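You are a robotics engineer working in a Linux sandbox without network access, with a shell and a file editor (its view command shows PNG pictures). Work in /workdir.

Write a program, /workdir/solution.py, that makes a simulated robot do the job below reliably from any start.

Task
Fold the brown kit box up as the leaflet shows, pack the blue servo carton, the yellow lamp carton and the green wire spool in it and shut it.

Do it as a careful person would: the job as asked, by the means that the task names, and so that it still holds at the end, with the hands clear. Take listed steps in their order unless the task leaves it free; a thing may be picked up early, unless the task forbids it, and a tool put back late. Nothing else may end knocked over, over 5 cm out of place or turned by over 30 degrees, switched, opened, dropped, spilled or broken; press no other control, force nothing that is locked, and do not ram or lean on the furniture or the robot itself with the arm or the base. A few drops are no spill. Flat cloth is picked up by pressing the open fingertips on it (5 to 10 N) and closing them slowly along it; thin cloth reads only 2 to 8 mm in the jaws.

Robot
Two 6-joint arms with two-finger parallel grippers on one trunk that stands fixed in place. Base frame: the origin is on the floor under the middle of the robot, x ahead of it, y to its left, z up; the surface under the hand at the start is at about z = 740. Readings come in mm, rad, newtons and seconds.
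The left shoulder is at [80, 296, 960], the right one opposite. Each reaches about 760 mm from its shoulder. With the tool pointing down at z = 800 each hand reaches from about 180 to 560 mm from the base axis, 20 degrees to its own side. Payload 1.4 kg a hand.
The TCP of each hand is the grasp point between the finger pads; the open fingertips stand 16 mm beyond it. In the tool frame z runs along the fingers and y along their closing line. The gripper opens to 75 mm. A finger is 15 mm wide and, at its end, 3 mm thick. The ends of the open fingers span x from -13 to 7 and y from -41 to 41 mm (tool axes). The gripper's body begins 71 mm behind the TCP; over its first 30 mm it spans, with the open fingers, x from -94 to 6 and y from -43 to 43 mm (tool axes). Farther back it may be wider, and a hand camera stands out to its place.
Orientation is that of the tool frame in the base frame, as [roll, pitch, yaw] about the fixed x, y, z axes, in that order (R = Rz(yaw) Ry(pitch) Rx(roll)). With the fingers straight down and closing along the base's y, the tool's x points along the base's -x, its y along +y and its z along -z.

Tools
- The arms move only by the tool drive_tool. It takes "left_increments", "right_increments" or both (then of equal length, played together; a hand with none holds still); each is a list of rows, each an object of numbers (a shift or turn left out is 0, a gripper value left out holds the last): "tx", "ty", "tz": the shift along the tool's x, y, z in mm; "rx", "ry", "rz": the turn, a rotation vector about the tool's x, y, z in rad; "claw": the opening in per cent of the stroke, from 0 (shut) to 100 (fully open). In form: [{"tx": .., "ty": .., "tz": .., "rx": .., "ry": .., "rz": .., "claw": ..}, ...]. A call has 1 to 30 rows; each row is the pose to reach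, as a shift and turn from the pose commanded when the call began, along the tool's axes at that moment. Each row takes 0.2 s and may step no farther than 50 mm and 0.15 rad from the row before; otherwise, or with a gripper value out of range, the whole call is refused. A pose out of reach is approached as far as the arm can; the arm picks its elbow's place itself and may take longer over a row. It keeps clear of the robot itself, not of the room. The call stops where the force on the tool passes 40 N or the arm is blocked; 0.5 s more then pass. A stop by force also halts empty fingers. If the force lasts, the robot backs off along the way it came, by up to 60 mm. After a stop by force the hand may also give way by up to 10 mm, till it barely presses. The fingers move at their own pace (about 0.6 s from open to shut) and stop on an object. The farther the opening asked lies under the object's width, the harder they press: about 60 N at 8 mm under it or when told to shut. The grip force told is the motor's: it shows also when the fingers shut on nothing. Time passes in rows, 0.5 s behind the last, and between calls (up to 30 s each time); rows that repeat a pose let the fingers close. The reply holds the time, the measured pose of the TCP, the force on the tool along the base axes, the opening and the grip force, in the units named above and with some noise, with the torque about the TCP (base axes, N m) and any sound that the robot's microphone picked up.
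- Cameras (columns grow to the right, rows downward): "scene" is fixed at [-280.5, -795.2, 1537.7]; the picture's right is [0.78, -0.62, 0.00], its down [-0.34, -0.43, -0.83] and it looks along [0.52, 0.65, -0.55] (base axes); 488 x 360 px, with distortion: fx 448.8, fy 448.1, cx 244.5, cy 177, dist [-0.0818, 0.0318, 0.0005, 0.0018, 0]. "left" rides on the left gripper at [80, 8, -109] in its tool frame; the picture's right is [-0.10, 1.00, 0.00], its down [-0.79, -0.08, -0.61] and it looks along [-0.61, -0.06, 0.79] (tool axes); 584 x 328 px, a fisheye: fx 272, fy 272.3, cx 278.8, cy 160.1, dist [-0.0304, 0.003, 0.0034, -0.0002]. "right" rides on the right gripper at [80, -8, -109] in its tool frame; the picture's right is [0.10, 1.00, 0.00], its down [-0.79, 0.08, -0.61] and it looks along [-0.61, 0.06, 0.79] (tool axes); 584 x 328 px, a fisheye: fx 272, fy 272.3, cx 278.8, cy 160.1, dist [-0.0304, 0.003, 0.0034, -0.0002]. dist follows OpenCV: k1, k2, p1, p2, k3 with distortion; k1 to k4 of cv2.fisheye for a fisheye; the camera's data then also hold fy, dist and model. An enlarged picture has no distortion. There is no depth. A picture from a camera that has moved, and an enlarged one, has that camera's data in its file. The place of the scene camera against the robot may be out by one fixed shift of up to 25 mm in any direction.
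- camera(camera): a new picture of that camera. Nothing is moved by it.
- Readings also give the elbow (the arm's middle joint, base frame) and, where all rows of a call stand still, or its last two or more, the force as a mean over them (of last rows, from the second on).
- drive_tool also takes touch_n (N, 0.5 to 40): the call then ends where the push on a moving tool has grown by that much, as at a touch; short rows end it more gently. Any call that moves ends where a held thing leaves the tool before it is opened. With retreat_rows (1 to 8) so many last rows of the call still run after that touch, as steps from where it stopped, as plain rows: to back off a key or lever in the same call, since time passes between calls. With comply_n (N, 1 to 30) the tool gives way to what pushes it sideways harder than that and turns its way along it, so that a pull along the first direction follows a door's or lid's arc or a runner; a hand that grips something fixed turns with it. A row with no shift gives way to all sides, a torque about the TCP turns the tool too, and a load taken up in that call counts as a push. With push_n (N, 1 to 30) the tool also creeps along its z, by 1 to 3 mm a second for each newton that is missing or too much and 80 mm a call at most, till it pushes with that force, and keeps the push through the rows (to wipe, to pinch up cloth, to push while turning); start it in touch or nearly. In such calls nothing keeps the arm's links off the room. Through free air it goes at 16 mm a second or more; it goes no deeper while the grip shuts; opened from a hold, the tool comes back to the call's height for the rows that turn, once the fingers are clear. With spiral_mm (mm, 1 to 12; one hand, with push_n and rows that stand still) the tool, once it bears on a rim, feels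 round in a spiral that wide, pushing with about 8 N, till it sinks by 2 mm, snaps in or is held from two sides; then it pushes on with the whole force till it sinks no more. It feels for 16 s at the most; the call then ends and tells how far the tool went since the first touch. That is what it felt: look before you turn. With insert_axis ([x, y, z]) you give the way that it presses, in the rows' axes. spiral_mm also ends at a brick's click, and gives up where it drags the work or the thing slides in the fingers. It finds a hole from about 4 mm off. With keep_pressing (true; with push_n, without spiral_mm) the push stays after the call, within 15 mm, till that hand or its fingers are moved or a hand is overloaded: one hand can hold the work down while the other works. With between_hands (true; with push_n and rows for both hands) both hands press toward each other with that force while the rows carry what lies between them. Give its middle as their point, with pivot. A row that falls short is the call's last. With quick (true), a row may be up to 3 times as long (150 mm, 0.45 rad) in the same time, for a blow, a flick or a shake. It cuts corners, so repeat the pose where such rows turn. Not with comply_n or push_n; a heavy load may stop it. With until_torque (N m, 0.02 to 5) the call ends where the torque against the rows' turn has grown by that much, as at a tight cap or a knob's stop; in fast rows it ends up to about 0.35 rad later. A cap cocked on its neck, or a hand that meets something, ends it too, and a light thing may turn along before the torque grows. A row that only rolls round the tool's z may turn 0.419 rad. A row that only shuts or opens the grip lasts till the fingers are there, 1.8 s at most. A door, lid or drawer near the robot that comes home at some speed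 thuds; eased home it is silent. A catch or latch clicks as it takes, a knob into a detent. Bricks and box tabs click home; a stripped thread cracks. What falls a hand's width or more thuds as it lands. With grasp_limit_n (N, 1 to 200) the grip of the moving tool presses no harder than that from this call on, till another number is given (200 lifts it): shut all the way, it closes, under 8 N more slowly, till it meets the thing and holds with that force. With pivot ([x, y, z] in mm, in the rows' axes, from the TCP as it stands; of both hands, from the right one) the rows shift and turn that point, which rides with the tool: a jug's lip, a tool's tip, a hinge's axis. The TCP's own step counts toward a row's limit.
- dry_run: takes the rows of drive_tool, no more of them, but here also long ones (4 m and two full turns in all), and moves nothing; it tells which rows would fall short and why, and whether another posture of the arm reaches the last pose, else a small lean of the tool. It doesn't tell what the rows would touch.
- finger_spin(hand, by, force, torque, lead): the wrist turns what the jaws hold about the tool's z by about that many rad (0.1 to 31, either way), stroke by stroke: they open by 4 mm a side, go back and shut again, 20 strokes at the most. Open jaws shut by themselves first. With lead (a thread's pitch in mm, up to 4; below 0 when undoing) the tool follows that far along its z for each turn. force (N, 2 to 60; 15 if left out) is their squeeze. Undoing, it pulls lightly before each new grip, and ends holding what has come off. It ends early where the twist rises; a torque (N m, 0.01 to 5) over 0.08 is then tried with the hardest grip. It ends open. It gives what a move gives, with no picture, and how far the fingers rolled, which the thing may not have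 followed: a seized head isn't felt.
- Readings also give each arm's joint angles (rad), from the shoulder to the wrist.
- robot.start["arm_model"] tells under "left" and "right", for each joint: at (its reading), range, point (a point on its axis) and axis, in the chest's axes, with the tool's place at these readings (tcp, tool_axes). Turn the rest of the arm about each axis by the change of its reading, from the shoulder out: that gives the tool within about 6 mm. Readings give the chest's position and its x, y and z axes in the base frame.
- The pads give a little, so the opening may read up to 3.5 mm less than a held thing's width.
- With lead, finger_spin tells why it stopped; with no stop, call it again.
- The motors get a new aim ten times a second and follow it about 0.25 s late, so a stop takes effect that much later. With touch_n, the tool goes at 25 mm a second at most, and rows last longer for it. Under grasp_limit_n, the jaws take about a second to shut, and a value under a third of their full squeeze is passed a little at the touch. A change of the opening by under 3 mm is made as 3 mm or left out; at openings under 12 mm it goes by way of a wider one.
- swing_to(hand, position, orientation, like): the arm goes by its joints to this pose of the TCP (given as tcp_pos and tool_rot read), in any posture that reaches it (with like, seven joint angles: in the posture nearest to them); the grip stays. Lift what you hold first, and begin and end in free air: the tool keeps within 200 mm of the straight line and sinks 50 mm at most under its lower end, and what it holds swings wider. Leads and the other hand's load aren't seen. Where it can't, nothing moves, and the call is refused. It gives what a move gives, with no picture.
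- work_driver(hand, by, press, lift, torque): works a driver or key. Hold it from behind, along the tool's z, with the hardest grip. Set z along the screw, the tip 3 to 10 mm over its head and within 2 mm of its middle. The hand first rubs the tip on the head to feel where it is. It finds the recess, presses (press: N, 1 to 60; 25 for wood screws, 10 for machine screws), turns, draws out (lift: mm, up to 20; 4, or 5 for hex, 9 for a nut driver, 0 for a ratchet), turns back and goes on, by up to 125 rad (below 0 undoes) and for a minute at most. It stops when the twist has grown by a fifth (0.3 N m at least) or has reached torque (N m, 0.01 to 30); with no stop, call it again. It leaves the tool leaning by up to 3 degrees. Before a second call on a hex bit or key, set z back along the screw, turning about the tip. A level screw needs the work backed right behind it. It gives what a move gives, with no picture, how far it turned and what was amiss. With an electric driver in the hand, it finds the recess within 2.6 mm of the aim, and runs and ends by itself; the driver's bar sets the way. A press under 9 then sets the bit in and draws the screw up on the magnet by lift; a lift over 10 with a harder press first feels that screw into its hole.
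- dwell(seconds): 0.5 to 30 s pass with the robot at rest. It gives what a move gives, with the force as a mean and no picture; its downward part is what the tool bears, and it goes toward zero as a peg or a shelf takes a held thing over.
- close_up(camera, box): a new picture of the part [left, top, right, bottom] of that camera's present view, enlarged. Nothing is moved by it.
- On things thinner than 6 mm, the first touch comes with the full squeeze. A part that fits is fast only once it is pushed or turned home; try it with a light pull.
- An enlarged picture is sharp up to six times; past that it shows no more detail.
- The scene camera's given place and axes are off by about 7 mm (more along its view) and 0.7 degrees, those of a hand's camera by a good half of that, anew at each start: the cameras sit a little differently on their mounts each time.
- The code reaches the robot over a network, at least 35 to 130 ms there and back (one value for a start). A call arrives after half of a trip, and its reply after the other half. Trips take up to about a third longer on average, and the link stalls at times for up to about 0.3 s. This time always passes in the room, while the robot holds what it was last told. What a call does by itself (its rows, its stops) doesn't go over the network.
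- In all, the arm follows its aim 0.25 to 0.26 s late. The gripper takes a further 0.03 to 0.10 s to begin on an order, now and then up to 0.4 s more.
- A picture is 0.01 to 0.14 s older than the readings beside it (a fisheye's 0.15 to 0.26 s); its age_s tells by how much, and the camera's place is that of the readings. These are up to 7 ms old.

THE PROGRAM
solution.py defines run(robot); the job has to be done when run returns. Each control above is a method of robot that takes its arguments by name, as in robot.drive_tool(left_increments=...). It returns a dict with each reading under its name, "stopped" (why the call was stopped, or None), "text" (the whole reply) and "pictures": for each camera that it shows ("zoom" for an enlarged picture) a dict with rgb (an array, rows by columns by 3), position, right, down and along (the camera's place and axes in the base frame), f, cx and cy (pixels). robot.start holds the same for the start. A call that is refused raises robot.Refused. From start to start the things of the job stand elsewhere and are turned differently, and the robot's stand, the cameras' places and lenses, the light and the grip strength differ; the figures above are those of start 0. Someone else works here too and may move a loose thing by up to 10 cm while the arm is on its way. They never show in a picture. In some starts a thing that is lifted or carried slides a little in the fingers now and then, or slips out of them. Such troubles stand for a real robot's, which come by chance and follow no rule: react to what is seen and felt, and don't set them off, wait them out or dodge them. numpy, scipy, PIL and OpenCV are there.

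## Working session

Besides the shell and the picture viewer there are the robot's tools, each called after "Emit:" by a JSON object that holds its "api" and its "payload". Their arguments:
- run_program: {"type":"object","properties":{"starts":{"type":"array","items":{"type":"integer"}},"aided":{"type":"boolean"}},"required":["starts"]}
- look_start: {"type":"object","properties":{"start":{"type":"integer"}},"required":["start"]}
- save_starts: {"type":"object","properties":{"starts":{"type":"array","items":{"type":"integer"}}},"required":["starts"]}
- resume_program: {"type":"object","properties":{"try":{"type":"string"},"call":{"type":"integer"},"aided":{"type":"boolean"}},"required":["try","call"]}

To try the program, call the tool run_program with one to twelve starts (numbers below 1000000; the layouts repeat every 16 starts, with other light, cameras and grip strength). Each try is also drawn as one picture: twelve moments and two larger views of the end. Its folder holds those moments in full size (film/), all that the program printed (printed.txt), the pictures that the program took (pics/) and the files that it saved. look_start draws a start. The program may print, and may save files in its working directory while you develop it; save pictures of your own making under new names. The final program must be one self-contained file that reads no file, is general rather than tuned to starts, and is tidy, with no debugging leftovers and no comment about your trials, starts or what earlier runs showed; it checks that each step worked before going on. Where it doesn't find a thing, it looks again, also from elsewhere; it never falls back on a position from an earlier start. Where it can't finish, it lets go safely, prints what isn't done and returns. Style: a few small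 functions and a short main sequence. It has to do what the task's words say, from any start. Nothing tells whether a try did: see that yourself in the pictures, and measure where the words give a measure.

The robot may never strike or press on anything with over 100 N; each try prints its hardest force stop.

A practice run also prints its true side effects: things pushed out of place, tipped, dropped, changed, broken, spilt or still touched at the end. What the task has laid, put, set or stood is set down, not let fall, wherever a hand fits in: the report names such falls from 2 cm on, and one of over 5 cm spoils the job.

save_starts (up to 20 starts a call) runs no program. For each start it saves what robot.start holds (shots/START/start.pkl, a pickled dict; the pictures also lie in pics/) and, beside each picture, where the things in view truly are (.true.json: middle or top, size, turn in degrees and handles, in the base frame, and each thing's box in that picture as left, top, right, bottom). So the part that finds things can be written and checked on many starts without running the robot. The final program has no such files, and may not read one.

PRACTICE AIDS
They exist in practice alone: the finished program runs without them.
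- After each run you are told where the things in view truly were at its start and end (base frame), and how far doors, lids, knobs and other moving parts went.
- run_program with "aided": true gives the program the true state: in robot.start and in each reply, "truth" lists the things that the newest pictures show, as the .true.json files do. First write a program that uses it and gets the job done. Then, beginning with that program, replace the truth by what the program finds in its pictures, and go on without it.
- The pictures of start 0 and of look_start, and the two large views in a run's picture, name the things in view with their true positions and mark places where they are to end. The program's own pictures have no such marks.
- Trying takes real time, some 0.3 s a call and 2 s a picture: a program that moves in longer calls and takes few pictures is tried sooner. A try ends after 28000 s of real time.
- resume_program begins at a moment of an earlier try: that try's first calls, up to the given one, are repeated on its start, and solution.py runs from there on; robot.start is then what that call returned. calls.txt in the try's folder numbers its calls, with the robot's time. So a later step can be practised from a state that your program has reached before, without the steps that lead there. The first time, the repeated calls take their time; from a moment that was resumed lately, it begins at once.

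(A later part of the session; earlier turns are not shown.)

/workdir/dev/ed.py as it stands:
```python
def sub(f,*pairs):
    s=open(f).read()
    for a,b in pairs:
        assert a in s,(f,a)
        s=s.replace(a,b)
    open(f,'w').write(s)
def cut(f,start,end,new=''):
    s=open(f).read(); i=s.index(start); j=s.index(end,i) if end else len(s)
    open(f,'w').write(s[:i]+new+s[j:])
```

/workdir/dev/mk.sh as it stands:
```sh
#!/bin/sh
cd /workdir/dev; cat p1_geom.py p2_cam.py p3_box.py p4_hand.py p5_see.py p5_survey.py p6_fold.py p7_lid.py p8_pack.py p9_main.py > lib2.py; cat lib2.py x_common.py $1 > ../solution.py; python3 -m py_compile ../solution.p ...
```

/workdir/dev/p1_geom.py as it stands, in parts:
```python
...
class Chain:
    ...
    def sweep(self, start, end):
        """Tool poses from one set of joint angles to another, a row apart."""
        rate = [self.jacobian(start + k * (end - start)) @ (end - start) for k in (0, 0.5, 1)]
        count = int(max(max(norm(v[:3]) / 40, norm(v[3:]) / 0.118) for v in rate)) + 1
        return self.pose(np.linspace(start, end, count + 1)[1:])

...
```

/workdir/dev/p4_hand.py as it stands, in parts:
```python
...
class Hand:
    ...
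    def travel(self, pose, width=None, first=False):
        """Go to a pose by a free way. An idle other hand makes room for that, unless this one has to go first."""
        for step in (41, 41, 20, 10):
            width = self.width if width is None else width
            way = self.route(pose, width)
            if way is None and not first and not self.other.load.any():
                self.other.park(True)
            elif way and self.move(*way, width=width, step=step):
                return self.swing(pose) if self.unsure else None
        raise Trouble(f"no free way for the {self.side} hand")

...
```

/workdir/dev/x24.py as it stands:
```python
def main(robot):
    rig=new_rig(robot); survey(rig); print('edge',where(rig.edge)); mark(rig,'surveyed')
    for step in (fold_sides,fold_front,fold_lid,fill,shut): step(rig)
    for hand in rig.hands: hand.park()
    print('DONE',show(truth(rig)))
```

```bash
cd /workdir/dev; python3 - <<'E'
from ed import *
sub('p1_geom.py',("norm(v[:3]) / 40, norm(v[3:]) / 0.118","norm(v[:3]) / 35, norm(v[3:]) / 0.112"))
sub('p4_hand.py',("for step in (41, 41, 20, 10):","for step in (37, 37, 20, 10):"))
E
./mk.sh x24.py; cat top.py; cat p5_survey.py; ls ../runs | tail -5
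```

```text
from fake import *
import layouts,cv2
globals().update({k:v for k,v in S.__dict__.items() if not k.startswith('__') and k!='print'})
LEAF=pickle.load(open('leaflets.pkl','rb'))
K=.36
def px(p): p=np.asarray(p); return np.stack([(560-p[...,1])*K,(900-p[...,0])*K],-1).round().astype(int)
def canvas(tag):
    im=np.full((int(800*K),int(1120*K),3),255,'u1')
    for v in range(100,900,100): cv2.line(im,tuple(px((v,600)).tolist()),tuple(px((v,-600)).tolist()),(230,230,230))
    for v in range(-500,600,100): cv2.line(im,tuple(px((0,v)).tolist()),tuple(px((900,v)).tolist()),(230,230,230) if v else (180,180,180))
    cv2.rectangle(im,tuple(px((162,445)).tolist()),tuple(px((0,-445)).tolist()),(90,90,90),-1); cv2.rectangle(im,(0,0),(im.shape[1]-1,im.shape[0]-1),(0,0,0))
    cv2.putText(im,str(tag),(5,20),0,.6,(0,0,0),1); return im
def dbox(im,b,c=(30,90,160)):
    for n in PANELS: cv2.polylines(im,[px(apply(b.frame(n),OUTLINES[n]))],True,c)
def dblock(im,b,c):
    P=apply(b.pose,np.c_[(*grid(*zip(b.low,b.high)),)]); cv2.polylines(im,[cv2.convexHull(px(P))],True,c,2)
COL={'b':(255,0,0),'y':(0,200,230),'g':(0,160,0),'l':(120,120,120)}
def world(i):
    s=layouts.things(i); b=s['brown kit box']; rig=Rig(Fake(i)); rig.box=Box(level(*b['centre'][:2],b['yaw'],740))
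    for n in ITEMS:
        if n in s: note_item(rig,n,level(*s[n]['centre'][:2],s[n]['yaw'],740))
    rig.things['leaflet']=Block(LEAF[i]@LEAFLET_LEAN,(-213,0,-100),(213,300,3)); return rig
def drig(rig,tag):
    im=canvas(tag); dbox(im,rig.box)
    for n,b in rig.things.items():
        if n not in FURNITURE: dblock(im,b,COL[n[0]])
    return im
if __name__=='__main__':
    ims=[drig(world(i),i) for i in range(16)]
    cv2.imwrite('/workdir/v/a.png',np.vstack([np.hstack(ims[k:k+4]) for k in range(0,16,4)]))


# ---------------------------------------------------------------- surveying the table

# Points on the leaflet's sheet, across and up from the middle of its foot: its brown drawings, and paper between them.
LEAFLET_LEAN = frame(rotation=rot(X, 62))
DRAWINGS = [(u, v, 0) for u in (-150, -50, 51, 152) for v in (222, 140)] + [(u, 52, 0) for u in (-150, -24, 128)]
PAPER = [(u, v, 0) for u in (-150, -100, -50, 0, 50, 100, 150) for v in (182, 97)] + [(u, 52, 0) for u in (-91, 45, 75, 185)] + [
    (u, v, 0) for u in (-201, 201) for v in (30, 170, 250)] + [(u, 270, 0) for u in (60, 110, 160)]
ITEMS = {"blue servo carton": (60, 42, 22), "yellow lamp carton": (70, 36, 20), "green wire spool": (46, 46, 22)}
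CELLS = np.stack([*np.mgrid[100:900:8, -720:720:8], np.full((100, 180), TABLE_Z)], -1)
MIDDLE = level(450, 0, 0, TABLE_Z)


def seek(rig, name, find, views):
    """What a function finds in the views; where it finds nothing, the hands look where it last was, then all over the table."""
    for attempt, hand in enumerate(rig.hands * 7):
        found = find(views)
        if found is not None:
            return found
        if name in rig.things and attempt < 4:
            poses, _ = viewpoints(hand, rig.things[name].pose[None, :3, 3], 230, 380, 30)
        else:
            poses, _ = viewpoints(hand, apply(MIDDLE, rig.random.uniform((-150, -350, 0), (200, 350, 0), (1, 3))), 330, 520, 40)
        poses = poses[(poses[:, 2, 3] > 1030) | ("leaflet" in rig.things)]
        if len(poses):
            hand.travel(poses[(poses @ hand.mount)[:20, 2, 2].argmin()], 75)
            views.append(hand.view())
    raise Trouble(f"the {name} is nowhere to be seen")


def find_leaflet(rig, views, around, spread):
    points, weights = apply(LEAFLET_LEAN, DRAWINGS + PAPER), np.r_[[1.0] * len(DRAWINGS), [-len(DRAWINGS) / len(PAPER)] * len(PAPER)]
    pose = seek(rig, "leaflet", lambda views: locate(rig, views, points, weights, around, spread), views)
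    rig.things["leaflet"] = Block(pose @ LEAFLET_LEAN, (-213, 0, -100), (213, 300, 3))
    return pose


def coloured_rims(name):
    """Points round the lower and upper rim of an item's coloured part, in a frame under its middle."""
    length, width, height = ITEMS[name]
    rim = 0.83 * rot(Z, np.arange(0, 360, 15)) @ X if "spool" in name else np.c_[(*grid((-1, 1), (-1, 1)), [0] * 4)]
    return np.vstack([rim * (length / 2, width / 2, 0) + z * Z for z in (1, height)])


def whole_patch(view, colour, point):
    """The pixels of a colour round a point; None if they are few, or cut off by an arm or the picture's rim."""
    _, labels = cv2.connectedComponents(cv2.dilate(view.colours[colour].astype(np.uint8), np.ones((5, 5), np.uint8)))
    near = view.read(labels, point + np.c_[(*grid(*[np.arange(-36, 37, 3)] * 2), np.zeros(625))])
    patch = np.isin(labels, np.flatnonzero(np.bincount(near, near > 0) > 20))
    if (patch & view.colours[colour]).sum() < 60 or not view.clear[patch].all():
        return None
    return np.argwhere(patch & view.colours[colour])[:, ::-1]


def find_item(rig, name, views):
    """An item's pose, from how far its patch of colour reaches in all directions; None where the views do not show it."""
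    colour, rims, cells = name.split()[0], coloured_rims(name), CELLS + 12 * Z
    votes = sum(view.read(view.colours[colour], cells) for view in views) / (sum(view.shows(cells) for view in views) + 0.2 * len(views))
    ways, votes = (rot(Z, np.arange(0, 360, 15)) @ X)[:, :2].T, cv2.blur(votes, (7, 7))
    for _ in range(3):
        spot = cells.reshape(-1, 3)[votes.argmax()]
        votes[norm(cells - spot, axis=-1) < 90] = 0
        patches = [(norm(view.camera[:3, 3] - spot) / view.picture["f"], view, (patch @ ways).max(0))
                   for view in views for patch in [whole_patch(view, colour, spot)] if patch is not None]

        def misfit(poses):
            return np.mean([size * abs((view.pixels(apply(poses, rims)) @ ways).max(-2) - reach).mean(-1)
                            for size, view, reach in sorted(patches, key=lambda patch: patch[0])[:2]], 0)

        if patches:
            pose = search(rig, lambda poses: -misfit(poses), level(*spot[:2], 0, TABLE_Z + CARD / 2), (30, 30, 90), 1000)
            print('item', name, len(patches), where(pose), misfit(pose).round(1))
            if misfit(pose) < 4.5:
                return pose
    return None


def note_item(rig, name, pose):
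    length, width, height = ITEMS[name]
    rig.things[name] = Block(pose, (-length / 2, -width / 2, 0), (length / 2, width / 2, height))


def table_edge(rig, views):
    """A frame on the table's near edge, with x across the table, from where the views show the dark floor."""
    cells = CELLS[::2, 30:-30:2].reshape(-1, 3)
    votes = np.sign(sum(view.read(2.0 * np.any(list(view.colours.values()), 0) - 1, cells) for view in views))
    return search(rig, lambda poses: (apply(inv(poses), cells)[..., 0] > 0) @ votes, level(250, 0, 0, TABLE_Z), (350, 0, 80), 600)


def far_apart(hand, count):
    """Poses with a good view of the blank, in postures that differ as much as they can."""
    box = hand.rig.box
    poses, q = viewpoints(hand, apply(box.pose, surface(box, 40)), 220, 340, 55)
    told = np.array([np.linalg.slogdet(information(hand.sight(pose), box)[-6:, -6:] + np.eye(6) / 100)[1] for pose in poses[:200]])
    good = np.argsort(-told)[:max(count, len(told) // 3)]
    chosen = list(good[:1])
    while len(chosen) < min(count, len(good)):
        chosen.append(good[norm(q[good, None] - q[chosen], axis=-1).min(1).argmax()])
    return poses[sorted(chosen, key=lambda n: q[n, 5])]


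def shoot_blank(hand):
    """Views of the blank from several postures, each with the arm's reading; the camera's mount is fitted on the way."""
    shots, share = [], 0
    hand.other.park()
    for pose in far_apart(hand, 7):
        hand.travel(pose, 75)
        shots.append((hand, hand.reading(), hand.view()))
        log_view(hand, shots[-1][2], None)
        if share < 0.74:
            fingers = hand.rig.robot.close_up(camera=hand.side, box=[170, 90, 380, 300])["pictures"]["zoom"]
            hand.mount, share = max((hand.mount, share), fit_mount(fingers, hand.mount, hand.opening()), key=lambda fit: fit[1])
    return shots


def fit_blank(view, pose, loose):
    """Fit the flat blank near a pose, and the camera, to a view; None if that fails."""
    fit = None if pose is None else fit_box(view, Box(pose), np.r_[loose[:3], [0.01] * len(CREASES), loose[3:]])
    return fit if fit and fit.beats(70, 2) else None


def adjust(rig, sightings):
    """Fit the arms' errors and the blank's pose to the cameras' poses as seen from the blank; gives each view's misfit."""
    def residual(x):
        for hand, own in zip(rig.hands, x[4:].reshape(2, 9)):
            hand.chain.correct(np.radians(own[:6]), own[6:], x[3])
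        blank, errors = rig.box.pose @ level(*x[:3]), []
        for hand, reading, fit in sightings:
            off = log6(inv(fit.camera) @ fit.box.pose @ inv(blank) @ hand.pose(reading) @ hand.mount)
            doubt = np.linalg.cholesky(fit.covariance[-6:, -6:] + np.diag(np.square(CAMERA_DOUBT)))
            errors.append(np.linalg.solve(doubt, np.r_[off[:3], np.degrees(off[3:])]))
        return np.ravel(errors)

    spread = np.r_[60, 60, 20, 1, [0.3, 0.3, 0.3, 3, 3, 3, 3, 3, 3] * 2]
    x = 0 * spread
    for scale in (15, 5, 2.5):
        x = robust_fit(residual, x, spread, scale, 3, 1)[0]
    misfits = norm(residual(x * spread).reshape(-1, 6), axis=1)
    rig.box = rig.box.at(rig.box.pose @ level(*(x * spread)[:3]))
    print('adjust', len(sightings), where(rig.box.pose), (x * spread)[3:], misfits)
    return misfits


def learn_offsets(rig, shots):
    """Calibrate both arms from their shots; True if enough of these then agree."""
    for slack in (1, 0.4):
        sightings = []
        for hand, reading, view in shots:
            view.camera = hand.pose(reading) @ hand.mount
            pose = locate_box(rig, [view], rig.box, (120, 120, 30)) if slack == 1 else rig.box.pose
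            fit = fit_blank(view, pose, np.r_[0.01, 0.01, 0.01, slack * np.array([25, 25, 25, 5, 5, 5])])
            sightings += [(hand, reading, fit)] * bool(fit)
        misfits = adjust(rig, sightings) if sightings else []
    agreeing = [hand for (hand, *_), misfit in zip(sightings, misfits) if misfit < 6]
    return all(agreeing.count(hand) >= 5 for hand in rig.hands)


def calibrate(rig):
    """Learn the readings' errors from views of the flat blank; gives these views."""
    for _ in range(3):
        shots = [shot for hand in rig.hands for shot in shoot_blank(hand)]
        agreed = learn_offsets(rig, shots)
        for hand in rig.hands:
            hand.goal = hand.pose()
        if agreed:
            return [view for *_, view in shots]
    raise Trouble("the hands cannot be calibrated")


def survey(rig):
    """Find the blank and the leaflet, calibrate the arms, and find the table's edge and the items."""
    picture = rig.robot.start["pictures"]["scene"]
    scene = View(picture, camera_pose(picture), np.vstack([hand.balls() for hand in rig.hands]), table_grey(picture["rgb"]))
    views = [scene, *(hand.view() for hand in rig.hands)]
    rig.box = Box(seek(rig, "box", lambda views: locate_box(rig, views, Box(MIDDLE), (300, 400, 180)), views))
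    fit = fit_blank(scene, locate_box(rig, [scene], rig.box, (120, 120, 30)), (20, 20, 2, 12, 12, 12, 0.7, 0.7, 0.7))
    if fit:
        rig.box, scene.camera = fit.box, fit.camera
    leaflet = find_leaflet(rig, [scene], MIDDLE @ level(100, 0, 0), (450, 650, 180))
    print('first', leaflet[:2, 3], yaw_of(leaflet).round(), rig.box.pose[:2, 3], yaw_of(rig.box.pose).round())
    views = calibrate(rig)
    leaflet = find_leaflet(rig, views, leaflet, (130, 130, 20))
    print('leaflet', leaflet[:2, 3], yaw_of(leaflet).round())
    for name in ITEMS:
        note_item(rig, name, seek(rig, name, lambda views: find_item(rig, name, views), views))
    rig.edge = table_edge(rig, views)
062_start0
063_start3
064_start3
065_start3
066_start3
```

```bash
cd /workdir/dev; export OMP_NUM_THREADS=1; nohup python3 sim.py 1 11 13 14 15 6 > sim_a.log 2>&1 &
```

```text
(no output)
```

Emit:
{"api": "run_program", "payload": {"starts": [0,2,3,10,7,9], "aided": true}}

```text
start 0: the program ran to its end; ended at 1401 s after 769 calls; force stops 0; side effects: none; picture: runs/067_start0/film.png
truly, at the start (base frame, mm): brown kit box middle [432.0, -23.0, 741.0], turned 163.0 degrees; blue servo carton middle [386.0, 298.0, 751.0], turned 152.0 degrees; brown kit box inside top [432.0, -25.0, 743.0], turned 163.0 degrees; yellow lamp carton middle [528.0, 266.0, 750.0], turned -165.0 degrees; green wire spool middle [699.0, 191.0, 751.0], turned -28.0 degrees; brown kit box right back ear middle [290.0, -89.0, 741.0], turned to 0.0 degrees (shut 90.0, open 0.0); brown kit box right side middle [322.0, 11.0, 741.0], turned to 0.0 degrees (shut 90.0, open 0.0); brown kit box right front ear middle [354.0, 114.0, 741.0], turned to -0.0 degrees (shut 90.0, open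 0.0); brown kit box right lid wing middle [269.0, -192.0, 741.0], turned to 0.0 degrees (shut 90.0, open 0.0); brown kit box back wall middle [400.0, -124.0, 741.0], turned to -0.0 degrees (shut 90.0, open 0.0); brown kit box inner wall middle [480.0, 129.0, 741.0], turned to 0.0 degrees (shut 90.0, open 0.0); brown kit box wall top middle [472.0, 104.0, 741.0], turned to -0.0 degrees (shut 90.0, open 0.0); brown kit box lid middle [370.0, -220.0, 741.0], turned to 0.0 degrees (shut 90.0, open 0.0); brown kit box front wall middle [464.0, 77.0, 741.0], turned to -0.0 degrees (shut 90.0, open 0.0); brown kit box left back ear middle [511.0, -158.0, 741.0], turned to 0.0 degrees (shut 90.0, open 0.0); brown kit box left side middle [542.0, -58.0, 741.0], turned to 0.0 degrees (shut 90.0, open 0.0)
truly, at the end (base frame, mm): brown kit box middle [388.0, -122.0, 742.0], turned 118.0 degrees; blue servo carton middle [386.0, 298.0, 751.0], turned 152.0 degrees; brown kit box inside top [387.0, -123.0, 743.0], turned 118.0 degrees; yellow lamp carton middle [528.0, 266.0, 750.0], turned -165.0 degrees; green wire spool middle [699.0, 191.0, 751.0], turned -28.0 degrees; brown kit box left back ear middle [355.0, -220.0, 771.0], turned to 95.8 degrees (shut 90.0, open 0.0); brown kit box left side middle [434.0, -208.0, 765.0], turned to 77.3 degrees (shut 90.0, open 0.0); brown kit box back wall middle [295.0, -172.0, 742.0], turned to 0.2 degrees (shut 90.0, open 0.0); brown kit box right front ear middle [438.0, 13.0, 765.0], turned to -3.2 degrees (shut 90.0, open 0.0); brown kit box right side middle [344.0, -39.0, 766.0], turned to 84.4 degrees (shut 90.0, open 0.0); brown kit box left front ear middle [531.0, -163.0, 763.0], turned to -14.2 degrees (shut 90.0,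 open 0.0); brown kit box right back ear middle [250.0, -85.0, 765.0], turned to -8.6 degrees (shut 90.0, open 0.0); brown kit box front wall middle [482.0, -72.0, 742.0], turned to -0.0 degrees (shut 90.0, open 0.0); brown kit box lid middle [206.0, -219.0, 742.0], turned to -0.3 degrees (shut 90.0, open 0.0); brown kit box wall top middle [506.0, -60.0, 743.0], turned to 18.4 degrees (shut 90.0, open 0.0); brown kit box left lid wing middle [253.0, -314.0, 742.0], turned to 0.2 degrees (shut 90.0, open 0.0)
truly, parts that move: brown kit box right back ear turns from 90 (shut) to 0 (open) degrees: 0 at the start, -22.2 to 0.5 on the way, -8.6 at the end; brown kit box right side turns from 90 (shut) to 0 (open) degrees: 0 at the start, 0 to 144.2 on the way, 84.4 at the end; brown kit box right front ear turns from 90 (shut) to 0 (open) degrees: -0 at the start, -22.3 to 1.5 on the way, -3.2 at the end; brown kit box right lid wing turns from 90 (shut) to 0 (open) degrees: 0 at the start, 0 to 0.1 on the way, 0 at the end; brown kit box back wall turns from 90 (shut) to 0 (open) degrees: -0 at the start, -0.2 to 0.4 on the way, 0.2 at the end; brown kit box inner wall turns from 90 (shut) to 0 (open) degrees: 0 at the start, 0 to 13 on the way, 4.4 at the end; brown kit box wall top turns from 90 (shut) to 0 (open) degrees: -0 at the start, -0 to 51.4 on the way, 18.4 at the end; brown kit box lid turns from 90 (shut) to 0 (open) degrees: 0 at the start, -0.4 to 0 on the way, -0.3 at the end

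start 2: the program ran to its end; ended at 198 s after 95 calls; force stops 0; side effects: none; picture: runs/067_start2/film.png
truly, at the start (base frame, mm): brown kit box middle [414.0, -106.0, 741.0], turned -162.0 degrees; blue servo carton middle [397.0, 198.0, 751.0], turned -97.0 degrees; brown kit box inside top [414.0, -108.0, 743.0], turned -162.0 degrees; yellow lamp carton middle [583.0, 174.0, 750.0], turned 151.0 degrees; green wire spool middle [484.0, 276.0, 751.0], turned 77.0 degrees; brown kit box right front ear middle [271.0, -38.0, 741.0], turned to -0.0 degrees (shut 90.0, open 0.0); brown kit box right side middle [303.0, -141.0, 741.0], turned to 0.0 degrees (shut 90.0, open 0.0); brown kit box front wall middle [382.0, -5.0, 741.0], turned to -0.0 degrees (shut 90.0, open 0.0); brown kit box wall top middle [374.0, 21.0, 741.0], turned to -0.0 degrees (shut 90.0, open 0.0); brown kit box inner wall middle [366.0, 47.0, 741.0], turned to 0.0 degrees (shut 90.0, open 0.0); brown kit box right back ear middle [335.0, -241.0, 741.0], turned to 0.0 degrees (shut 90.0, open 0.0); brown kit box back wall middle [446.0, -207.0, 741.0], turned to -0.0 degrees (shut 90.0, open 0.0); brown kit box left front ear middle [492.0, 31.0, 741.0], turned to -0.0 degrees (shut 90.0, open 0.0); brown kit box left side middle [524.0, -71.0, 741.0], turned to 0.0 degrees (shut 90.0, open 0.0); brown kit box right lid wing middle [376.0, -338.0, 741.0], turned to 0.0 degrees (shut 90.0, open 0.0); brown kit box left back ear middle [556.0, -172.0, 741.0], turned to 0.0 degrees (shut 90.0, open 0.0)
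truly, at the end (base frame, mm): brown kit box middle [418.0, -104.0, 741.0], turned -163.0 degrees; blue servo carton middle [397.0, 198.0, 751.0], turned -97.0 degrees; brown kit box inside top [418.0, -106.0, 743.0], turned -163.0 degrees; yellow lamp carton middle [583.0, 174.0, 750.0], turned 151.0 degrees; green wire spool middle [484.0, 276.0, 751.0], turned 77.0 degrees; brown kit box back wall middle [448.0, -206.0, 742.0], turned to 0.0 degrees (shut 90.0, open 0.0); brown kit box right side middle [309.0, -137.0, 751.0], turned to 23.7 degrees (shut 90.0, open 0.0); brown kit box front wall middle [387.0, -3.0, 742.0], turned to 0.2 degrees (shut 90.0, open 0.0); brown kit box wall top middle [379.0, 23.0, 742.0], turned to -0.0 degrees (shut 90.0, open 0.0); brown kit box right back ear middle [340.0, -238.0, 751.0], turned to 0.0 degrees (shut 90.0, open 0.0); brown kit box inner wall middle [371.0, 49.0, 742.0], turned to -0.0 degrees (shut 90.0, open 0.0); brown kit box right front ear middle [278.0, -34.0, 751.0], turned to 0.0 degrees (shut 90.0, open 0.0); brown kit box left side middle [528.0, -71.0, 742.0], turned to 0.0 degrees (shut 90.0, open 0.0); brown kit box left back ear middle [559.0, -172.0, 742.0], turned to 0.1 degrees (shut 90.0, open 0.0); brown kit box left front ear middle [497.0, 32.0, 742.0], turned to 0.1 degrees (shut 90.0, open 0.0); brown kit box lid middle [477.0, -302.0, 742.0], turned to -0.1 degrees (shut 90.0, open 0.0)
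truly, parts that move: brown kit box right front ear turns from 90 (shut) to 0 (open) degrees: -0 at the start, -0 to -0 on the way, 0 at the end; brown kit box right side turns from 90 (shut) to 0 (open) degrees: 0 at the start, 0 to 52.9 on the way, 23.7 at the end; brown kit box front wall turns from 90 (shut) to 0 (open) degrees: -0 at the start, -0 to 0.2 on the way, 0.2 at the end; brown kit box wall top turns from 90 (shut) to 0 (open) degrees: -0 at the start, -0 to -0 on the way, -0 at the end; brown kit box inner wall turns from 90 (shut) to 0 (open) degrees: 0 at the start, 0 to 0 on the way, -0 at the end; brown kit box right back ear turns from 90 (shut) to 0 (open) degrees: 0 at the start, 0 to 0 on the way, 0 at the end; brown kit box back wall turns from 90 (shut) to 0 (open) degrees: -0 at the start, -0 to 0.1 on the way, 0 at the end; brown kit box left front ear turns from 90 (shut) to 0 (open) degrees: -0 at the start, -0 to 0.1 on the way, 0.1 at the end

start 3: the program ran to its end; ended at 1190 s after 601 calls; force stops 1, the hardest at 40 N; side effects: none; picture: runs/067_start3/film.png
truly, at the start (base frame, mm): brown kit box middle [404.0, -113.0, 741.0], turned 167.0 degrees; blue servo carton middle [562.0, 172.0, 751.0], turned -151.0 degrees; brown kit box inside top [404.0, -115.0, 743.0], turned 167.0 degrees; yellow lamp carton middle [562.0, 286.0, 750.0], turned 54.0 degrees; green wire spool middle [420.0, 173.0, 751.0], turned -69.0 degrees; brown kit box right side middle [292.0, -87.0, 741.0], turned to 0.0 degrees (shut 90.0, open 0.0); brown kit box right front ear middle [317.0, 18.0, 741.0], turned to -0.0 degrees (shut 90.0, open 0.0); brown kit box front wall middle [429.0, -10.0, 741.0], turned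 to -0.0 degrees (shut 90.0, open 0.0); brown kit box right back ear middle [268.0, -189.0, 741.0], turned to 0.0 degrees (shut 90.0, open 0.0); brown kit box wall top middle [435.0, 16.0, 741.0], turned to -0.0 degrees (shut 90.0, open 0.0); brown kit box back wall middle [380.0, -216.0, 741.0], turned to -0.0 degrees (shut 90.0, open 0.0); brown kit box inner wall middle [441.0, 43.0, 741.0], turned to 0.0 degrees (shut 90.0, open 0.0); brown kit box left side middle [517.0, -140.0, 741.0], turned to 0.0 degrees (shut 90.0, open 0.0); brown kit box left front ear middle [542.0, -35.0, 741.0], turned to -0.0 degrees (shut 90.0, open 0.0); brown kit box right lid wing middle [254.0, -293.0, 741.0], turned to 0.0 degrees (shut 90.0, open 0.0); brown kit box left back ear middle [493.0, -242.0, 741.0], turned to 0.0 degrees (shut 90.0, open 0.0)
truly, at the end (base frame, mm): brown kit box middle [281.0, -248.0, 742.0], turned 74.0 degrees; blue servo carton middle [562.0, 172.0, 751.0], turned -151.0 degrees; brown kit box inside top [279.0, -247.0, 743.0], turned 74.0 degrees; yellow lamp carton middle [562.0, 286.0, 750.0], turned 54.0 degrees; green wire spool middle [420.0, 173.0, 751.0], turned -69.0 degrees; brown kit box right front ear middle [375.0, -208.0, 769.0], turned to 88.5 degrees (shut 90.0, open 0.0); brown kit box right side middle [307.0, -158.0, 766.0], turned to 84.1 degrees (shut 90.0, open 0.0); brown kit box inner wall middle [384.0, -278.0, 804.0], turned to 8.0 degrees (shut 90.0, open 0.0); brown kit box wall top middle [392.0, -280.0, 779.0], turned to 56.7 degrees (shut 90.0, open 0.0); brown kit box front wall middle [376.0, -275.0, 758.0], turned to 44.3 degrees (shut 90.0, open 0.0); brown kit box right back ear middle [227.0, -162.0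, 768.0], turned to 93.9 degrees (shut 90.0, open 0.0); brown kit box left front ear middle [333.0, -338.0, 774.0], turned to 96.4 degrees (shut 90.0, open 0.0); brown kit box back wall middle [180.0, -218.0, 741.0], turned to -0.6 degrees (shut 90.0, open 0.0); brown kit box left side middle [253.0, -343.0, 764.0], turned to 71.1 degrees (shut 90.0, open 0.0); brown kit box left back ear middle [184.0, -296.0, 773.0], turned to 87.5 degrees (shut 90.0, open 0.0); brown kit box right lid wing middle [110.0, -88.0, 740.0], turned to 1.2 degrees (shut 90.0, open 0.0)
truly, parts that move: brown kit box right side turns from 90 (shut) to 0 (open) degrees: 0 at the start, 0 to 143.7 on the way, 84.1 at the end; brown kit box right front ear turns from 90 (shut) to 0 (open) degrees: -0 at the start, -20.8 to 160.4 on the way, 88.5 at the end; brown kit box front wall turns from 90 (shut) to 0 (open) degrees: -0 at the start, -0.3 to 96.3 on the way, 44.3 at the end; brown kit box right back ear turns from 90 (shut) to 0 (open) degrees: 0 at the start, -20.7 to 165.4 on the way, 93.9 at the end; brown kit box wall top turns from 90 (shut) to 0 (open) degrees: -0 at the start, -0 to 91.7 on the way, 56.7 at the end; brown kit box back wall turns from 90 (shut) to 0 (open) degrees: -0 at the start, -1 to 1.7 on the way, -0.6 at the end; brown kit box inner wall turns from 90 (shut) to 0 (open) degrees: 0 at the start, -0.8 to 21.1 on the way, 8 at the end; brown kit box left side turns from 90 (shut) to 0 (open) degrees: 0 at the start, 0 to 142.8 on the way, 71.1 at the end

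start 10: the program ran to its end; ended at 1360 s after 751 calls; force stops 2, the hardest at 40 N; side effects: none; picture: runs/067_start10/film.png
truly, at the start (base frame, mm): brown kit box middle [427.0, -77.0, 741.0], turned 147.0 degrees; blue servo carton middle [511.0, 313.0, 751.0], turned -129.0 degrees; brown kit box inside top [426.0, -79.0, 743.0], turned 147.0 degrees; yellow lamp carton middle [604.0, 153.0, 750.0], turned 167.0 degrees; green wire spool middle [429.0, 167.0, 751.0], turned 92.0 degrees; brown kit box right back ear middle [273.0, -102.0, 741.0], turned to 0.0 degrees (shut 90.0, open 0.0); brown kit box right side middle [330.0, -14.0, 741.0], turned to 0.0 degrees (shut 90.0, open 0.0); brown kit box back wall middle [369.0, -166.0, 741.0], turned to -0.0 degrees (shut 90.0, open 0.0); brown kit box right lid wing middle [224.0, -194.0, 741.0], turned to 0.0 degrees (shut 90.0, open 0.0); brown kit box lid middle [314.0, -250.0, 741.0], turned to 0.0 degrees (shut 90.0, open 0.0); brown kit box right front ear middle [389.0, 76.0, 741.0], turned to -0.0 degrees (shut 90.0, open 0.0); brown kit box front wall middle [485.0, 11.0, 741.0], turned to -0.0 degrees (shut 90.0, open 0.0); brown kit box left back ear middle [466.0, -229.0, 741.0], turned to 0.0 degrees (shut 90.0, open 0.0); brown kit box left side middle [523.0, -141.0, 741.0], turned to 0.0 degrees (shut 90.0, open 0.0); brown kit box wall top middle [500.0, 34.0, 741.0], turned to -0.0 degrees (shut 90.0, open 0.0); brown kit box left lid wing middle [400.0, -310.0, 741.0], turned to 0.0 degrees (shut 90.0, open 0.0)
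truly, at the end (base frame, mm): brown kit box middle [372.0, -133.0, 741.0], turned 115.0 degrees; blue servo carton middle [511.0, 313.0, 751.0], turned -129.0 degrees; brown kit box inside top [370.0, -134.0, 743.0], turned 115.0 degrees; yellow lamp carton middle [604.0, 153.0, 750.0], turned 167.0 degrees; green wire spool middle [429.0, 167.0, 751.0], turned 92.0 degrees; brown kit box left side middle [414.0, -224.0, 764.0], turned to 69.5 degrees (shut 90.0, open 0.0); brown kit box left back ear middle [332.0, -234.0, 773.0], turned to 90.3 degrees (shut 90.0, open 0.0); brown kit box right front ear middle [429.0, -2.0, 765.0], turned to -4.3 degrees (shut 90.0, open 0.0); brown kit box right side middle [333.0, -49.0, 766.0], turned to 86.2 degrees (shut 90.0, open 0.0); brown kit box back wall middle [276.0, -178.0, 742.0], turned to 0.2 degrees (shut 90.0, open 0.0); brown kit box left front ear middle [513.0, -183.0, 762.0], turned to -9.4 degrees (shut 90.0, open 0.0); brown kit box front wall middle [468.0, -89.0, 741.0], turned to -0.0 degrees (shut 90.0, open 0.0); brown kit box wall top middle [492.0, -77.0, 743.0], turned to 20.7 degrees (shut 90.0, open 0.0); brown kit box inner wall middle [515.0, -67.0, 753.0], turned to 1.5 degrees (shut 90.0, open 0.0); brown kit box right back ear middle [235.0, -87.0, 765.0], turned to -12.7 degrees (shut 90.0, open 0.0); brown kit box lid middle [185.0, -220.0, 742.0], turned to -0.3 degrees (shut 90.0, open 0.0)
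truly, parts that move: brown kit box right back ear turns from 90 (shut) to 0 (open) degrees: 0 at the start, -28.5 to 0.1 on the way, -12.7 at the end; brown kit box right side turns from 90 (shut) to 0 (open) degrees: 0 at the start, 0 to 146.9 on the way, 86.2 at the end; brown kit box back wall turns from 90 (shut) to 0 (open) degrees: -0 at the start, -1.3 to 0.4 on the way, 0.2 at the end; brown kit box right lid wing turns from 90 (shut) to 0 (open) degrees: 0 at the start, 0 to 0.4 on the way, 0.2 at the end; brown kit box lid turns from 90 (shut) to 0 (open) degrees: 0 at the start, -0.4 to 0 on the way, -0.3 at the end; brown kit box right front ear turns from 90 (shut) to 0 (open) degrees: -0 at the start, -28.5 to 1.4 on the way, -4.3 at the end; brown kit box front wall turns from 90 (shut) to 0 (open) degrees: -0 at the start, -0.5 to 0.7 on the way, -0 at the end; brown kit box left back ear turns from 90 (shut) to 0 (open) degrees: 0 at the start, -27.9 to 154.8 on the way, 90.3 at the end

start 7: the program ran to its end; ended at 756 s after 234 calls; force stops 1, the hardest at 40 N; side effects: none; picture: runs/067_start7/film.png
truly, at the start (base frame, mm): brown kit box middle [428.0, -64.0, 741.0], turned 141.0 degrees; blue servo carton middle [525.0, 281.0, 751.0], turned -162.0 degrees; brown kit box inside top [426.0, -66.0, 743.0], turned 141.0 degrees; yellow lamp carton middle [551.0, 189.0, 750.0], turned -81.0 degrees; green wire spool middle [699.0, 155.0, 751.0], turned -24.0 degrees; brown kit box right back ear middle [272.0, -74.0, 741.0], turned to 0.0 degrees (shut 90.0, open 0.0); brown kit box back wall middle [361.0, -147.0, 741.0], turned to -0.0 degrees (shut 90.0, open 0.0); brown kit box right side middle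 [337.0, 8.0, 741.0], turned to 0.0 degrees (shut 90.0, open 0.0); brown kit box right lid wing middle [214.0, -162.0, 741.0], turned to 0.0 degrees (shut 90.0, open 0.0); brown kit box lid middle [298.0, -225.0, 741.0], turned to -0.0 degrees (shut 90.0, open 0.0); brown kit box left back ear middle [452.0, -219.0, 741.0], turned to 0.0 degrees (shut 90.0, open 0.0); brown kit box right front ear middle [405.0, 92.0, 741.0], turned to -0.0 degrees (shut 90.0, open 0.0); brown kit box left lid wing middle [379.0, -294.0, 741.0], turned to 0.0 degrees (shut 90.0, open 0.0); brown kit box left side middle [518.0, -137.0, 741.0], turned to 0.0 degrees (shut 90.0, open 0.0); brown kit box lid flap middle [238.0, -300.0, 741.0], turned to 0.0 degrees (shut 90.0, open 0.0); brown kit box front wall middle [494.0, 18.0, 741.0], turned to -0.0 degrees (shut 90.0, open 0.0)
truly, at the end (base frame, mm): brown kit box middle [445.0, -76.0, 741.0], turned 142.0 degrees; blue servo carton middle [514.0, 320.0, 751.0], turned -163.0 degrees; brown kit box inside top [444.0, -77.0, 743.0], turned 142.0 degrees; yellow lamp carton middle [427.0, 433.0, 750.0], turned -62.0 degrees; green wire spool middle [699.0, 155.0, 751.0], turned -24.0 degrees; brown kit box lid flap middle [258.0, -314.0, 742.0], turned to 0.0 degrees (shut 90.0, open 0.0); brown kit box lid middle [317.0, -238.0, 742.0], turned to -0.1 degrees (shut 90.0, open 0.0); brown kit box left lid wing middle [398.0, -306.0, 742.0], turned to 0.2 degrees (shut 90.0, open 0.0); brown kit box right lid wing middle [232.0, -175.0, 742.0], turned to 0.0 degrees (shut 90.0, open 0.0); brown kit box right front ear middle [425.0, 76.0, 757.0], turned to -0.0 degrees (shut 90.0, open 0.0); brown kit box back wall middle [379.0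, -159.0, 742.0], turned to 0.1 degrees (shut 90.0, open 0.0); brown kit box left back ear middle [470.0, -230.0, 742.0], turned to 0.3 degrees (shut 90.0, open 0.0); brown kit box right back ear middle [294.0, -91.0, 757.0], turned to 0.1 degrees (shut 90.0, open 0.0); brown kit box inner wall middle [544.0, 50.0, 742.0], turned to -0.0 degrees (shut 90.0, open 0.0); brown kit box wall top middle [527.0, 29.0, 742.0], turned to -0.0 degrees (shut 90.0, open 0.0); brown kit box front wall middle [510.0, 7.0, 742.0], turned to 0.2 degrees (shut 90.0, open 0.0)
truly, parts that move: brown kit box right back ear turns from 90 (shut) to 0 (open) degrees: 0 at the start, 0 to 0.1 on the way, 0.1 at the end; brown kit box back wall turns from 90 (shut) to 0 (open) degrees: -0 at the start, -0 to 0.3 on the way, 0.1 at the end; brown kit box right side turns from 90 (shut) to 0 (open) degrees: 0 at the start, 0 to 87.9 on the way, 41.3 at the end; brown kit box right lid wing turns from 90 (shut) to 0 (open) degrees: 0 at the start, 0 to 0 on the way, 0 at the end; brown kit box lid turns from 90 (shut) to 0 (open) degrees: -0 at the start, -0.2 to -0 on the way, -0.1 at the end; brown kit box left back ear turns from 90 (shut) to 0 (open) degrees: 0 at the start, 0 to 0.3 on the way, 0.3 at the end; brown kit box right front ear turns from 90 (shut) to 0 (open) degrees: -0 at the start, -0 to -0 on the way, -0 at the end; brown kit box left lid wing turns from 90 (shut) to 0 (open) degrees: 0 at the start, 0 to 0.2 on the way, 0.2 at the end

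start 9: the program ran to its end; ended at 1481 s after 792 calls; force stops 1, the hardest at 40 N; side effects: none; picture: runs/067_start9/film.png
truly, at the start (base frame, mm): brown kit box middle [470.0, -26.0, 741.0], turned -171.0 degrees; blue servo carton middle [461.0, 300.0, 751.0], turned 50.0 degrees; brown kit box inside top [470.0, -27.0, 743.0], turned -171.0 degrees; yellow lamp carton middle [625.0, 320.0, 750.0], turned 55.0 degrees; green wire spool middle [596.0, 184.0, 751.0], turned -4.0 degrees; brown kit box right side middle [355.0, -43.0, 741.0], turned to 0.0 degrees (shut 90.0, open 0.0); brown kit box right front ear middle [339.0, 63.0, 741.0], turned to -0.0 degrees (shut 90.0, open 0.0); brown kit box right back ear middle [372.0, -147.0, 741.0], turned to 0.0 degrees (shut 90.0, open 0.0); brown kit box front wall middle [453.0, 79.0, 741.0], turned to -0.0 degrees (shut 90.0, open 0.0); folded orange t-shirt middle [41.0, 588.0, 771.0], turned 1.0 degrees; brown kit box wall top middle [449.0, 106.0, 741.0], turned to -0.0 degrees (shut 90.0, open 0.0); folded orange t-shirt middle [38.0, 580.0, 750.0], turned -1.0 degrees; brown kit box back wall middle [486.0, -130.0, 741.0], turned to -0.0 degrees (shut 90.0, open 0.0); brown kit box inner wall middle [445.0, 133.0, 741.0], turned to 0.0 degrees (shut 90.0, open 0.0); brown kit box right lid wing middle [398.0, -249.0, 741.0], turned to 0.0 degrees (shut 90.0, open 0.0); brown kit box lid middle [502.0, -229.0, 741.0], turned to 0.0 degrees (shut 90.0, open 0.0)
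truly, at the end (base frame, mm): brown kit box middle [400.0, -109.0, 742.0], turned 113.0 degrees; blue servo carton middle [461.0, 300.0, 751.0], turned 50.0 degrees; brown kit box inside top [399.0, -110.0, 743.0], turned 113.0 degrees; yellow lamp carton middle [625.0, 320.0, 750.0], turned 55.0 degrees; green wire spool middle [596.0, 184.0, 751.0], turned -4.0 degrees; brown kit box left back ear middle [357.0, -203.0, 770.0], turned to 93.5 degrees (shut 90.0, open 0.0); brown kit box right front ear middle [460.0, 22.0, 765.0], turned to -3.0 degrees (shut 90.0, open 0.0); brown kit box left side middle [438.0, -197.0, 765.0], turned to 79.9 degrees (shut 90.0, open 0.0); brown kit box back wall middle [303.0, -151.0, 742.0], turned to 0.3 degrees (shut 90.0, open 0.0); brown kit box inner wall middle [545.0, -47.0, 754.0], turned to 4.1 degrees (shut 90.0, open 0.0); brown kit box front wall middle [497.0, -67.0, 742.0], turned to -0.0 degrees (shut 90.0, open 0.0); brown kit box wall top middle [522.0, -56.0, 743.0], turned to 21.4 degrees (shut 90.0, open 0.0); brown kit box right side middle [362.0, -21.0, 765.0], turned to 80.9 degrees (shut 90.0, open 0.0); brown kit box left front ear middle [539.0, -167.0, 763.0], turned to -25.1 degrees (shut 90.0, open 0.0); brown kit box right back ear middle [264.0, -60.0, 765.0], turned to -8.5 degrees (shut 90.0, open 0.0); brown kit box left lid wing middle [250.0, -289.0, 741.0], turned to 0.2 degrees (shut 90.0, open 0.0)
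truly, parts that move: brown kit box right side turns from 90 (shut) to 0 (open) degrees: 0 at the start, 0 to 144 on the way, 80.9 at the end; brown kit box right front ear turns from 90 (shut) to 0 (open) degrees: -0 at the start, -21.8 to 1.7 on the way, -3 at the end; brown kit box right back ear turns from 90 (shut) to 0 (open) degrees: 0 at the start, -21.8 to 0 on the way, -8.5 at the end; brown kit box front wall turns from 90 (shut) to 0 (open) degrees: -0 at the start, -0.6 to 0.7 on the way, -0 at the end; brown kit box wall top turns from 90 (shut) to 0 (open) degrees: -0 at the start, -0 to 63.1 on the way, 21.4 at the end; brown kit box back wall turns from 90 (shut) to 0 (open) degrees: -0 at the start, -1 to 0.5 on the way, 0.3 at the end; brown kit box inner wall turns from 90 (shut) to 0 (open) degrees: 0 at the start, 0 to 13.7 on the way, 4.1 at the end; brown kit box right lid wing turns from 90 (shut) to 0 (open) degrees: 0 at the start, 0 to 0 on the way, 0 at the end
```

```bash
cd /workdir/dev; cat sim_a.log; ls ../runs | tail -6
```

```text
1  PRrs:0.4r PRrs:0.4r PRrs:0.4r TUrs:-0.4r>[410,-60,155] !TROUBLE the box cannot be slid! TUrs:-0.2r PUrs:0.5l PRls:-0.2r PRls:-0.2r PRls:-0.2r TUls:X>[421,-76,136]~:-0.2r PUls:0.4r PRiw:0.7l PRiw:0.7l PRiw:0.7l PUlbe:0.1r PUrfe:0.9l PUrbe:-1.2r>[412,-57,201]~:0.9r PUlfe:0.6l PUrs:0.2r PUls:-0.4l>[406,-79,155]~:0.3r RO:0.5l SE:1.0l PRlf:0.9r PRlf:0.9r PRlf:0.9r RAL:X>[404,-10,180]~:0.5r TWrlw:X>[455,57,55]~~:-0.4l TWllw:X>[434,-38,130]~~:0.2r TWlf:X>[444,-46,116]~:0.6l:X>[410,-20,175]~:0.8r Tb-0.78 Ty-2.6 Tg-1.33 SH:0.8r MARK end t873 cpu83
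11  PRrs:0.6r PRrs:0.6r PRrs:0.6r TUrs:-0.1r PUrs:0.3l PRls:0.5r PRls:0.5r PRls:0.5r TUls:X>[371,-96,145]~:-0.3r PUls:0.5r PRiw:0.8l PRiw:0.8l PRiw:0.8l PUlbe:0.4r PUrfe:0.9l PUrbe:X>[388,-114,191]~:0.4r PUlfe:-0.1l PUrs:-0.5r>[411,-88,163]~:0.4l PUls:-0.1r RO:0.1l SE:0.9l PRlf:1.0r PRlf:1.0r PRlf:1.0r RAL:0.5r TWrlw:X>[416,25,58]~~:-0.3l TWllw:X>[425,-30,128]~~:0.2r TWlf:0.0l:X>[410,-20,175]~:0.8r Tb-0.46 Ty-0.12 Tg-0.49 SH:0.8r MARK end t859 cpu68
13  PRls:0.9r PRls:0.9r PRls:0.9r TUls:-0.1r PUls:0.8r PRrs:X>[331,-130,134]~:0.9r PRrs:0.9r PRrs:0.9r TUrs:-1.3r>[389,61,157]~~:-0.3r PUrs:X>[358,-40,158]~~:-0.7l PRiw:0.8l PRiw:0.8l PRiw:0.8l PUlbe:0.1r PUrfe:0.6l PUrbe:X Ty-2.34:X Tb-0.18:X Tg-0.96:X>[435,39,112]~:-0.3l PUlfe:X>[425,-13,87]~:-0.2r PUrs:1.0l PUls:1.0r RO:X>[392,-7,151]~:0.3l SE:1.0l PRlf:0.5r PRlf:0.5r PRlf:0.5r RAL:X Tg-0.74:X Ty-0.43:X Tb-0.78:X>[575,137,143]~:-0.3r TWrlw:X>[430,2,47]~~:-0.4l TWllw:X>[425,-30,128]~~:0.3r TWlf:X>[420,-30,108]~:0.5l:X>[410,-20,175]~~:-0.0r Tb-inf Tb-3.71 Tb-2.6 Ty-0.14 Tg-inf Tg-3.01 Tg-inf Tg-3.03 Tg-inf Tg-3.06 Tg-inf Tg-4.08 Tg-1.02 SH:-0.0r MARK end t1121 cpu187
14  PRrs:0.5l PRrs:0.5l PRrs:0.5l TUrs:-0.2r PUrs:-0.0l PRls:0.3r PRls:0.3r PRls:0.3r TUls:X>[387,-51,150]~:-0.4r PUls:0.3r PRiw:0.8l PRiw:0.8l PRiw:0.8l PUlbe:0.2r PUrfe:0.9l PUrbe:X>[390,-48,191]~:0.5r PUlfe:0.5l PUrs:0.6r PUls:-0.3r RO:0.1l SE:1.0l PRlf:1.0r PRlf:1.0r PRlf:1.0r RAL:0.1r TWrlw:X>[422,36,55]~~:-0.3l TWllw:X>[424,-35,126]~~:-0.1r TWlf:0.3l:X>[410,-20,175]~:0.8r Tb-0.72 Ty-inf Ty-inf !TROUBLE the yellow lamp carton is out of reach! Ty-inf Ty-inf !TROUBLE the yellow lamp carton is out of reach! Ty-inf Ty-inf !TROUBLE the yellow lamp carton is out of reach! Ty-inf Ty-inf !TROUBLE the yellow lamp carton is out of reach! !FAIL packing the yellow lamp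 carton (the yellow lamp carton is out of ! MARK end t778 cpu92
15  PRrs:0.7r PRrs:0.7r PRrs:0.7r TUrs:-0.1r PUrs:0.4l PRls:0.6r PRls:0.6r PRls:0.6r TUls:-0.9r>[381,-55,147]~:-0.3r PUls:0.4r PRiw:0.8l PRiw:0.8l PRiw:0.8l PUlbe:0.2r PUrfe:0.9l PUrbe:X>[399,-42,192]~:0.6r PUlfe:0.2l PUrs:0.6r PUls:-0.3l>[380,-60,150]~:0.5r RO:0.3l SE:1.0l PRlf:0.6r PRlf:0.6r PRlf:0.6r RAL:X>[400,-10,180]~:0.6r TWrlw:X>[425,30,52]~~:-0.4l TWllw:X>[425,-30,128]~~:-0.0r TWlf:X>[420,-30,108]~:0.5l:X>[410,-20,175]~~:0.8r Tb-3.62 Ty0.14 Tg0.61 SH:0.8r MARK end t880 cpu68
6  PRls:0.9r PRls:0.9r PRls:0.9r TUls:-0.4r>[342,-40,145] !TROUBLE the box cannot be slid! TUls:-0.3r>[353,-77,141] !TROUBLE the box cannot be slid! TUls:-0.2r PUls:0.7r PRrs:0.9r PRrs:0.9r PRrs:0.9r TUrs:X>[392,-56,164]~:0.3r PUrs:0.5r PRiw:0.8l PRiw:0.8l PRiw:0.8l PUlbe:0.3r PUrfe:0.9l PUrbe:X>[344,-223,185]~:0.3r PUlfe:-0.1l PUrs:-1.2l>[392,-46,159]~:0.9l PUls:0.3r RO:0.2l SE:1.0l PRlf:0.9r PRlf:0.9r PRlf:0.9r RAL:X>[390,-5,168]~:0.5r TWrlw:X>[415,35,56]~~:-0.3l TWllw:X>[400,-33,129]~~:0.5r TWlf:X>[405,-19,108]~:0.4l:X>[410,-20,175]~~:0.8r Tb-0.7 Ty-0.03 Tg0.58 SH:0.8r MARK end t895 cpu110
067_start0
067_start10
067_start2
067_start3
067_start7
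067_start9
```

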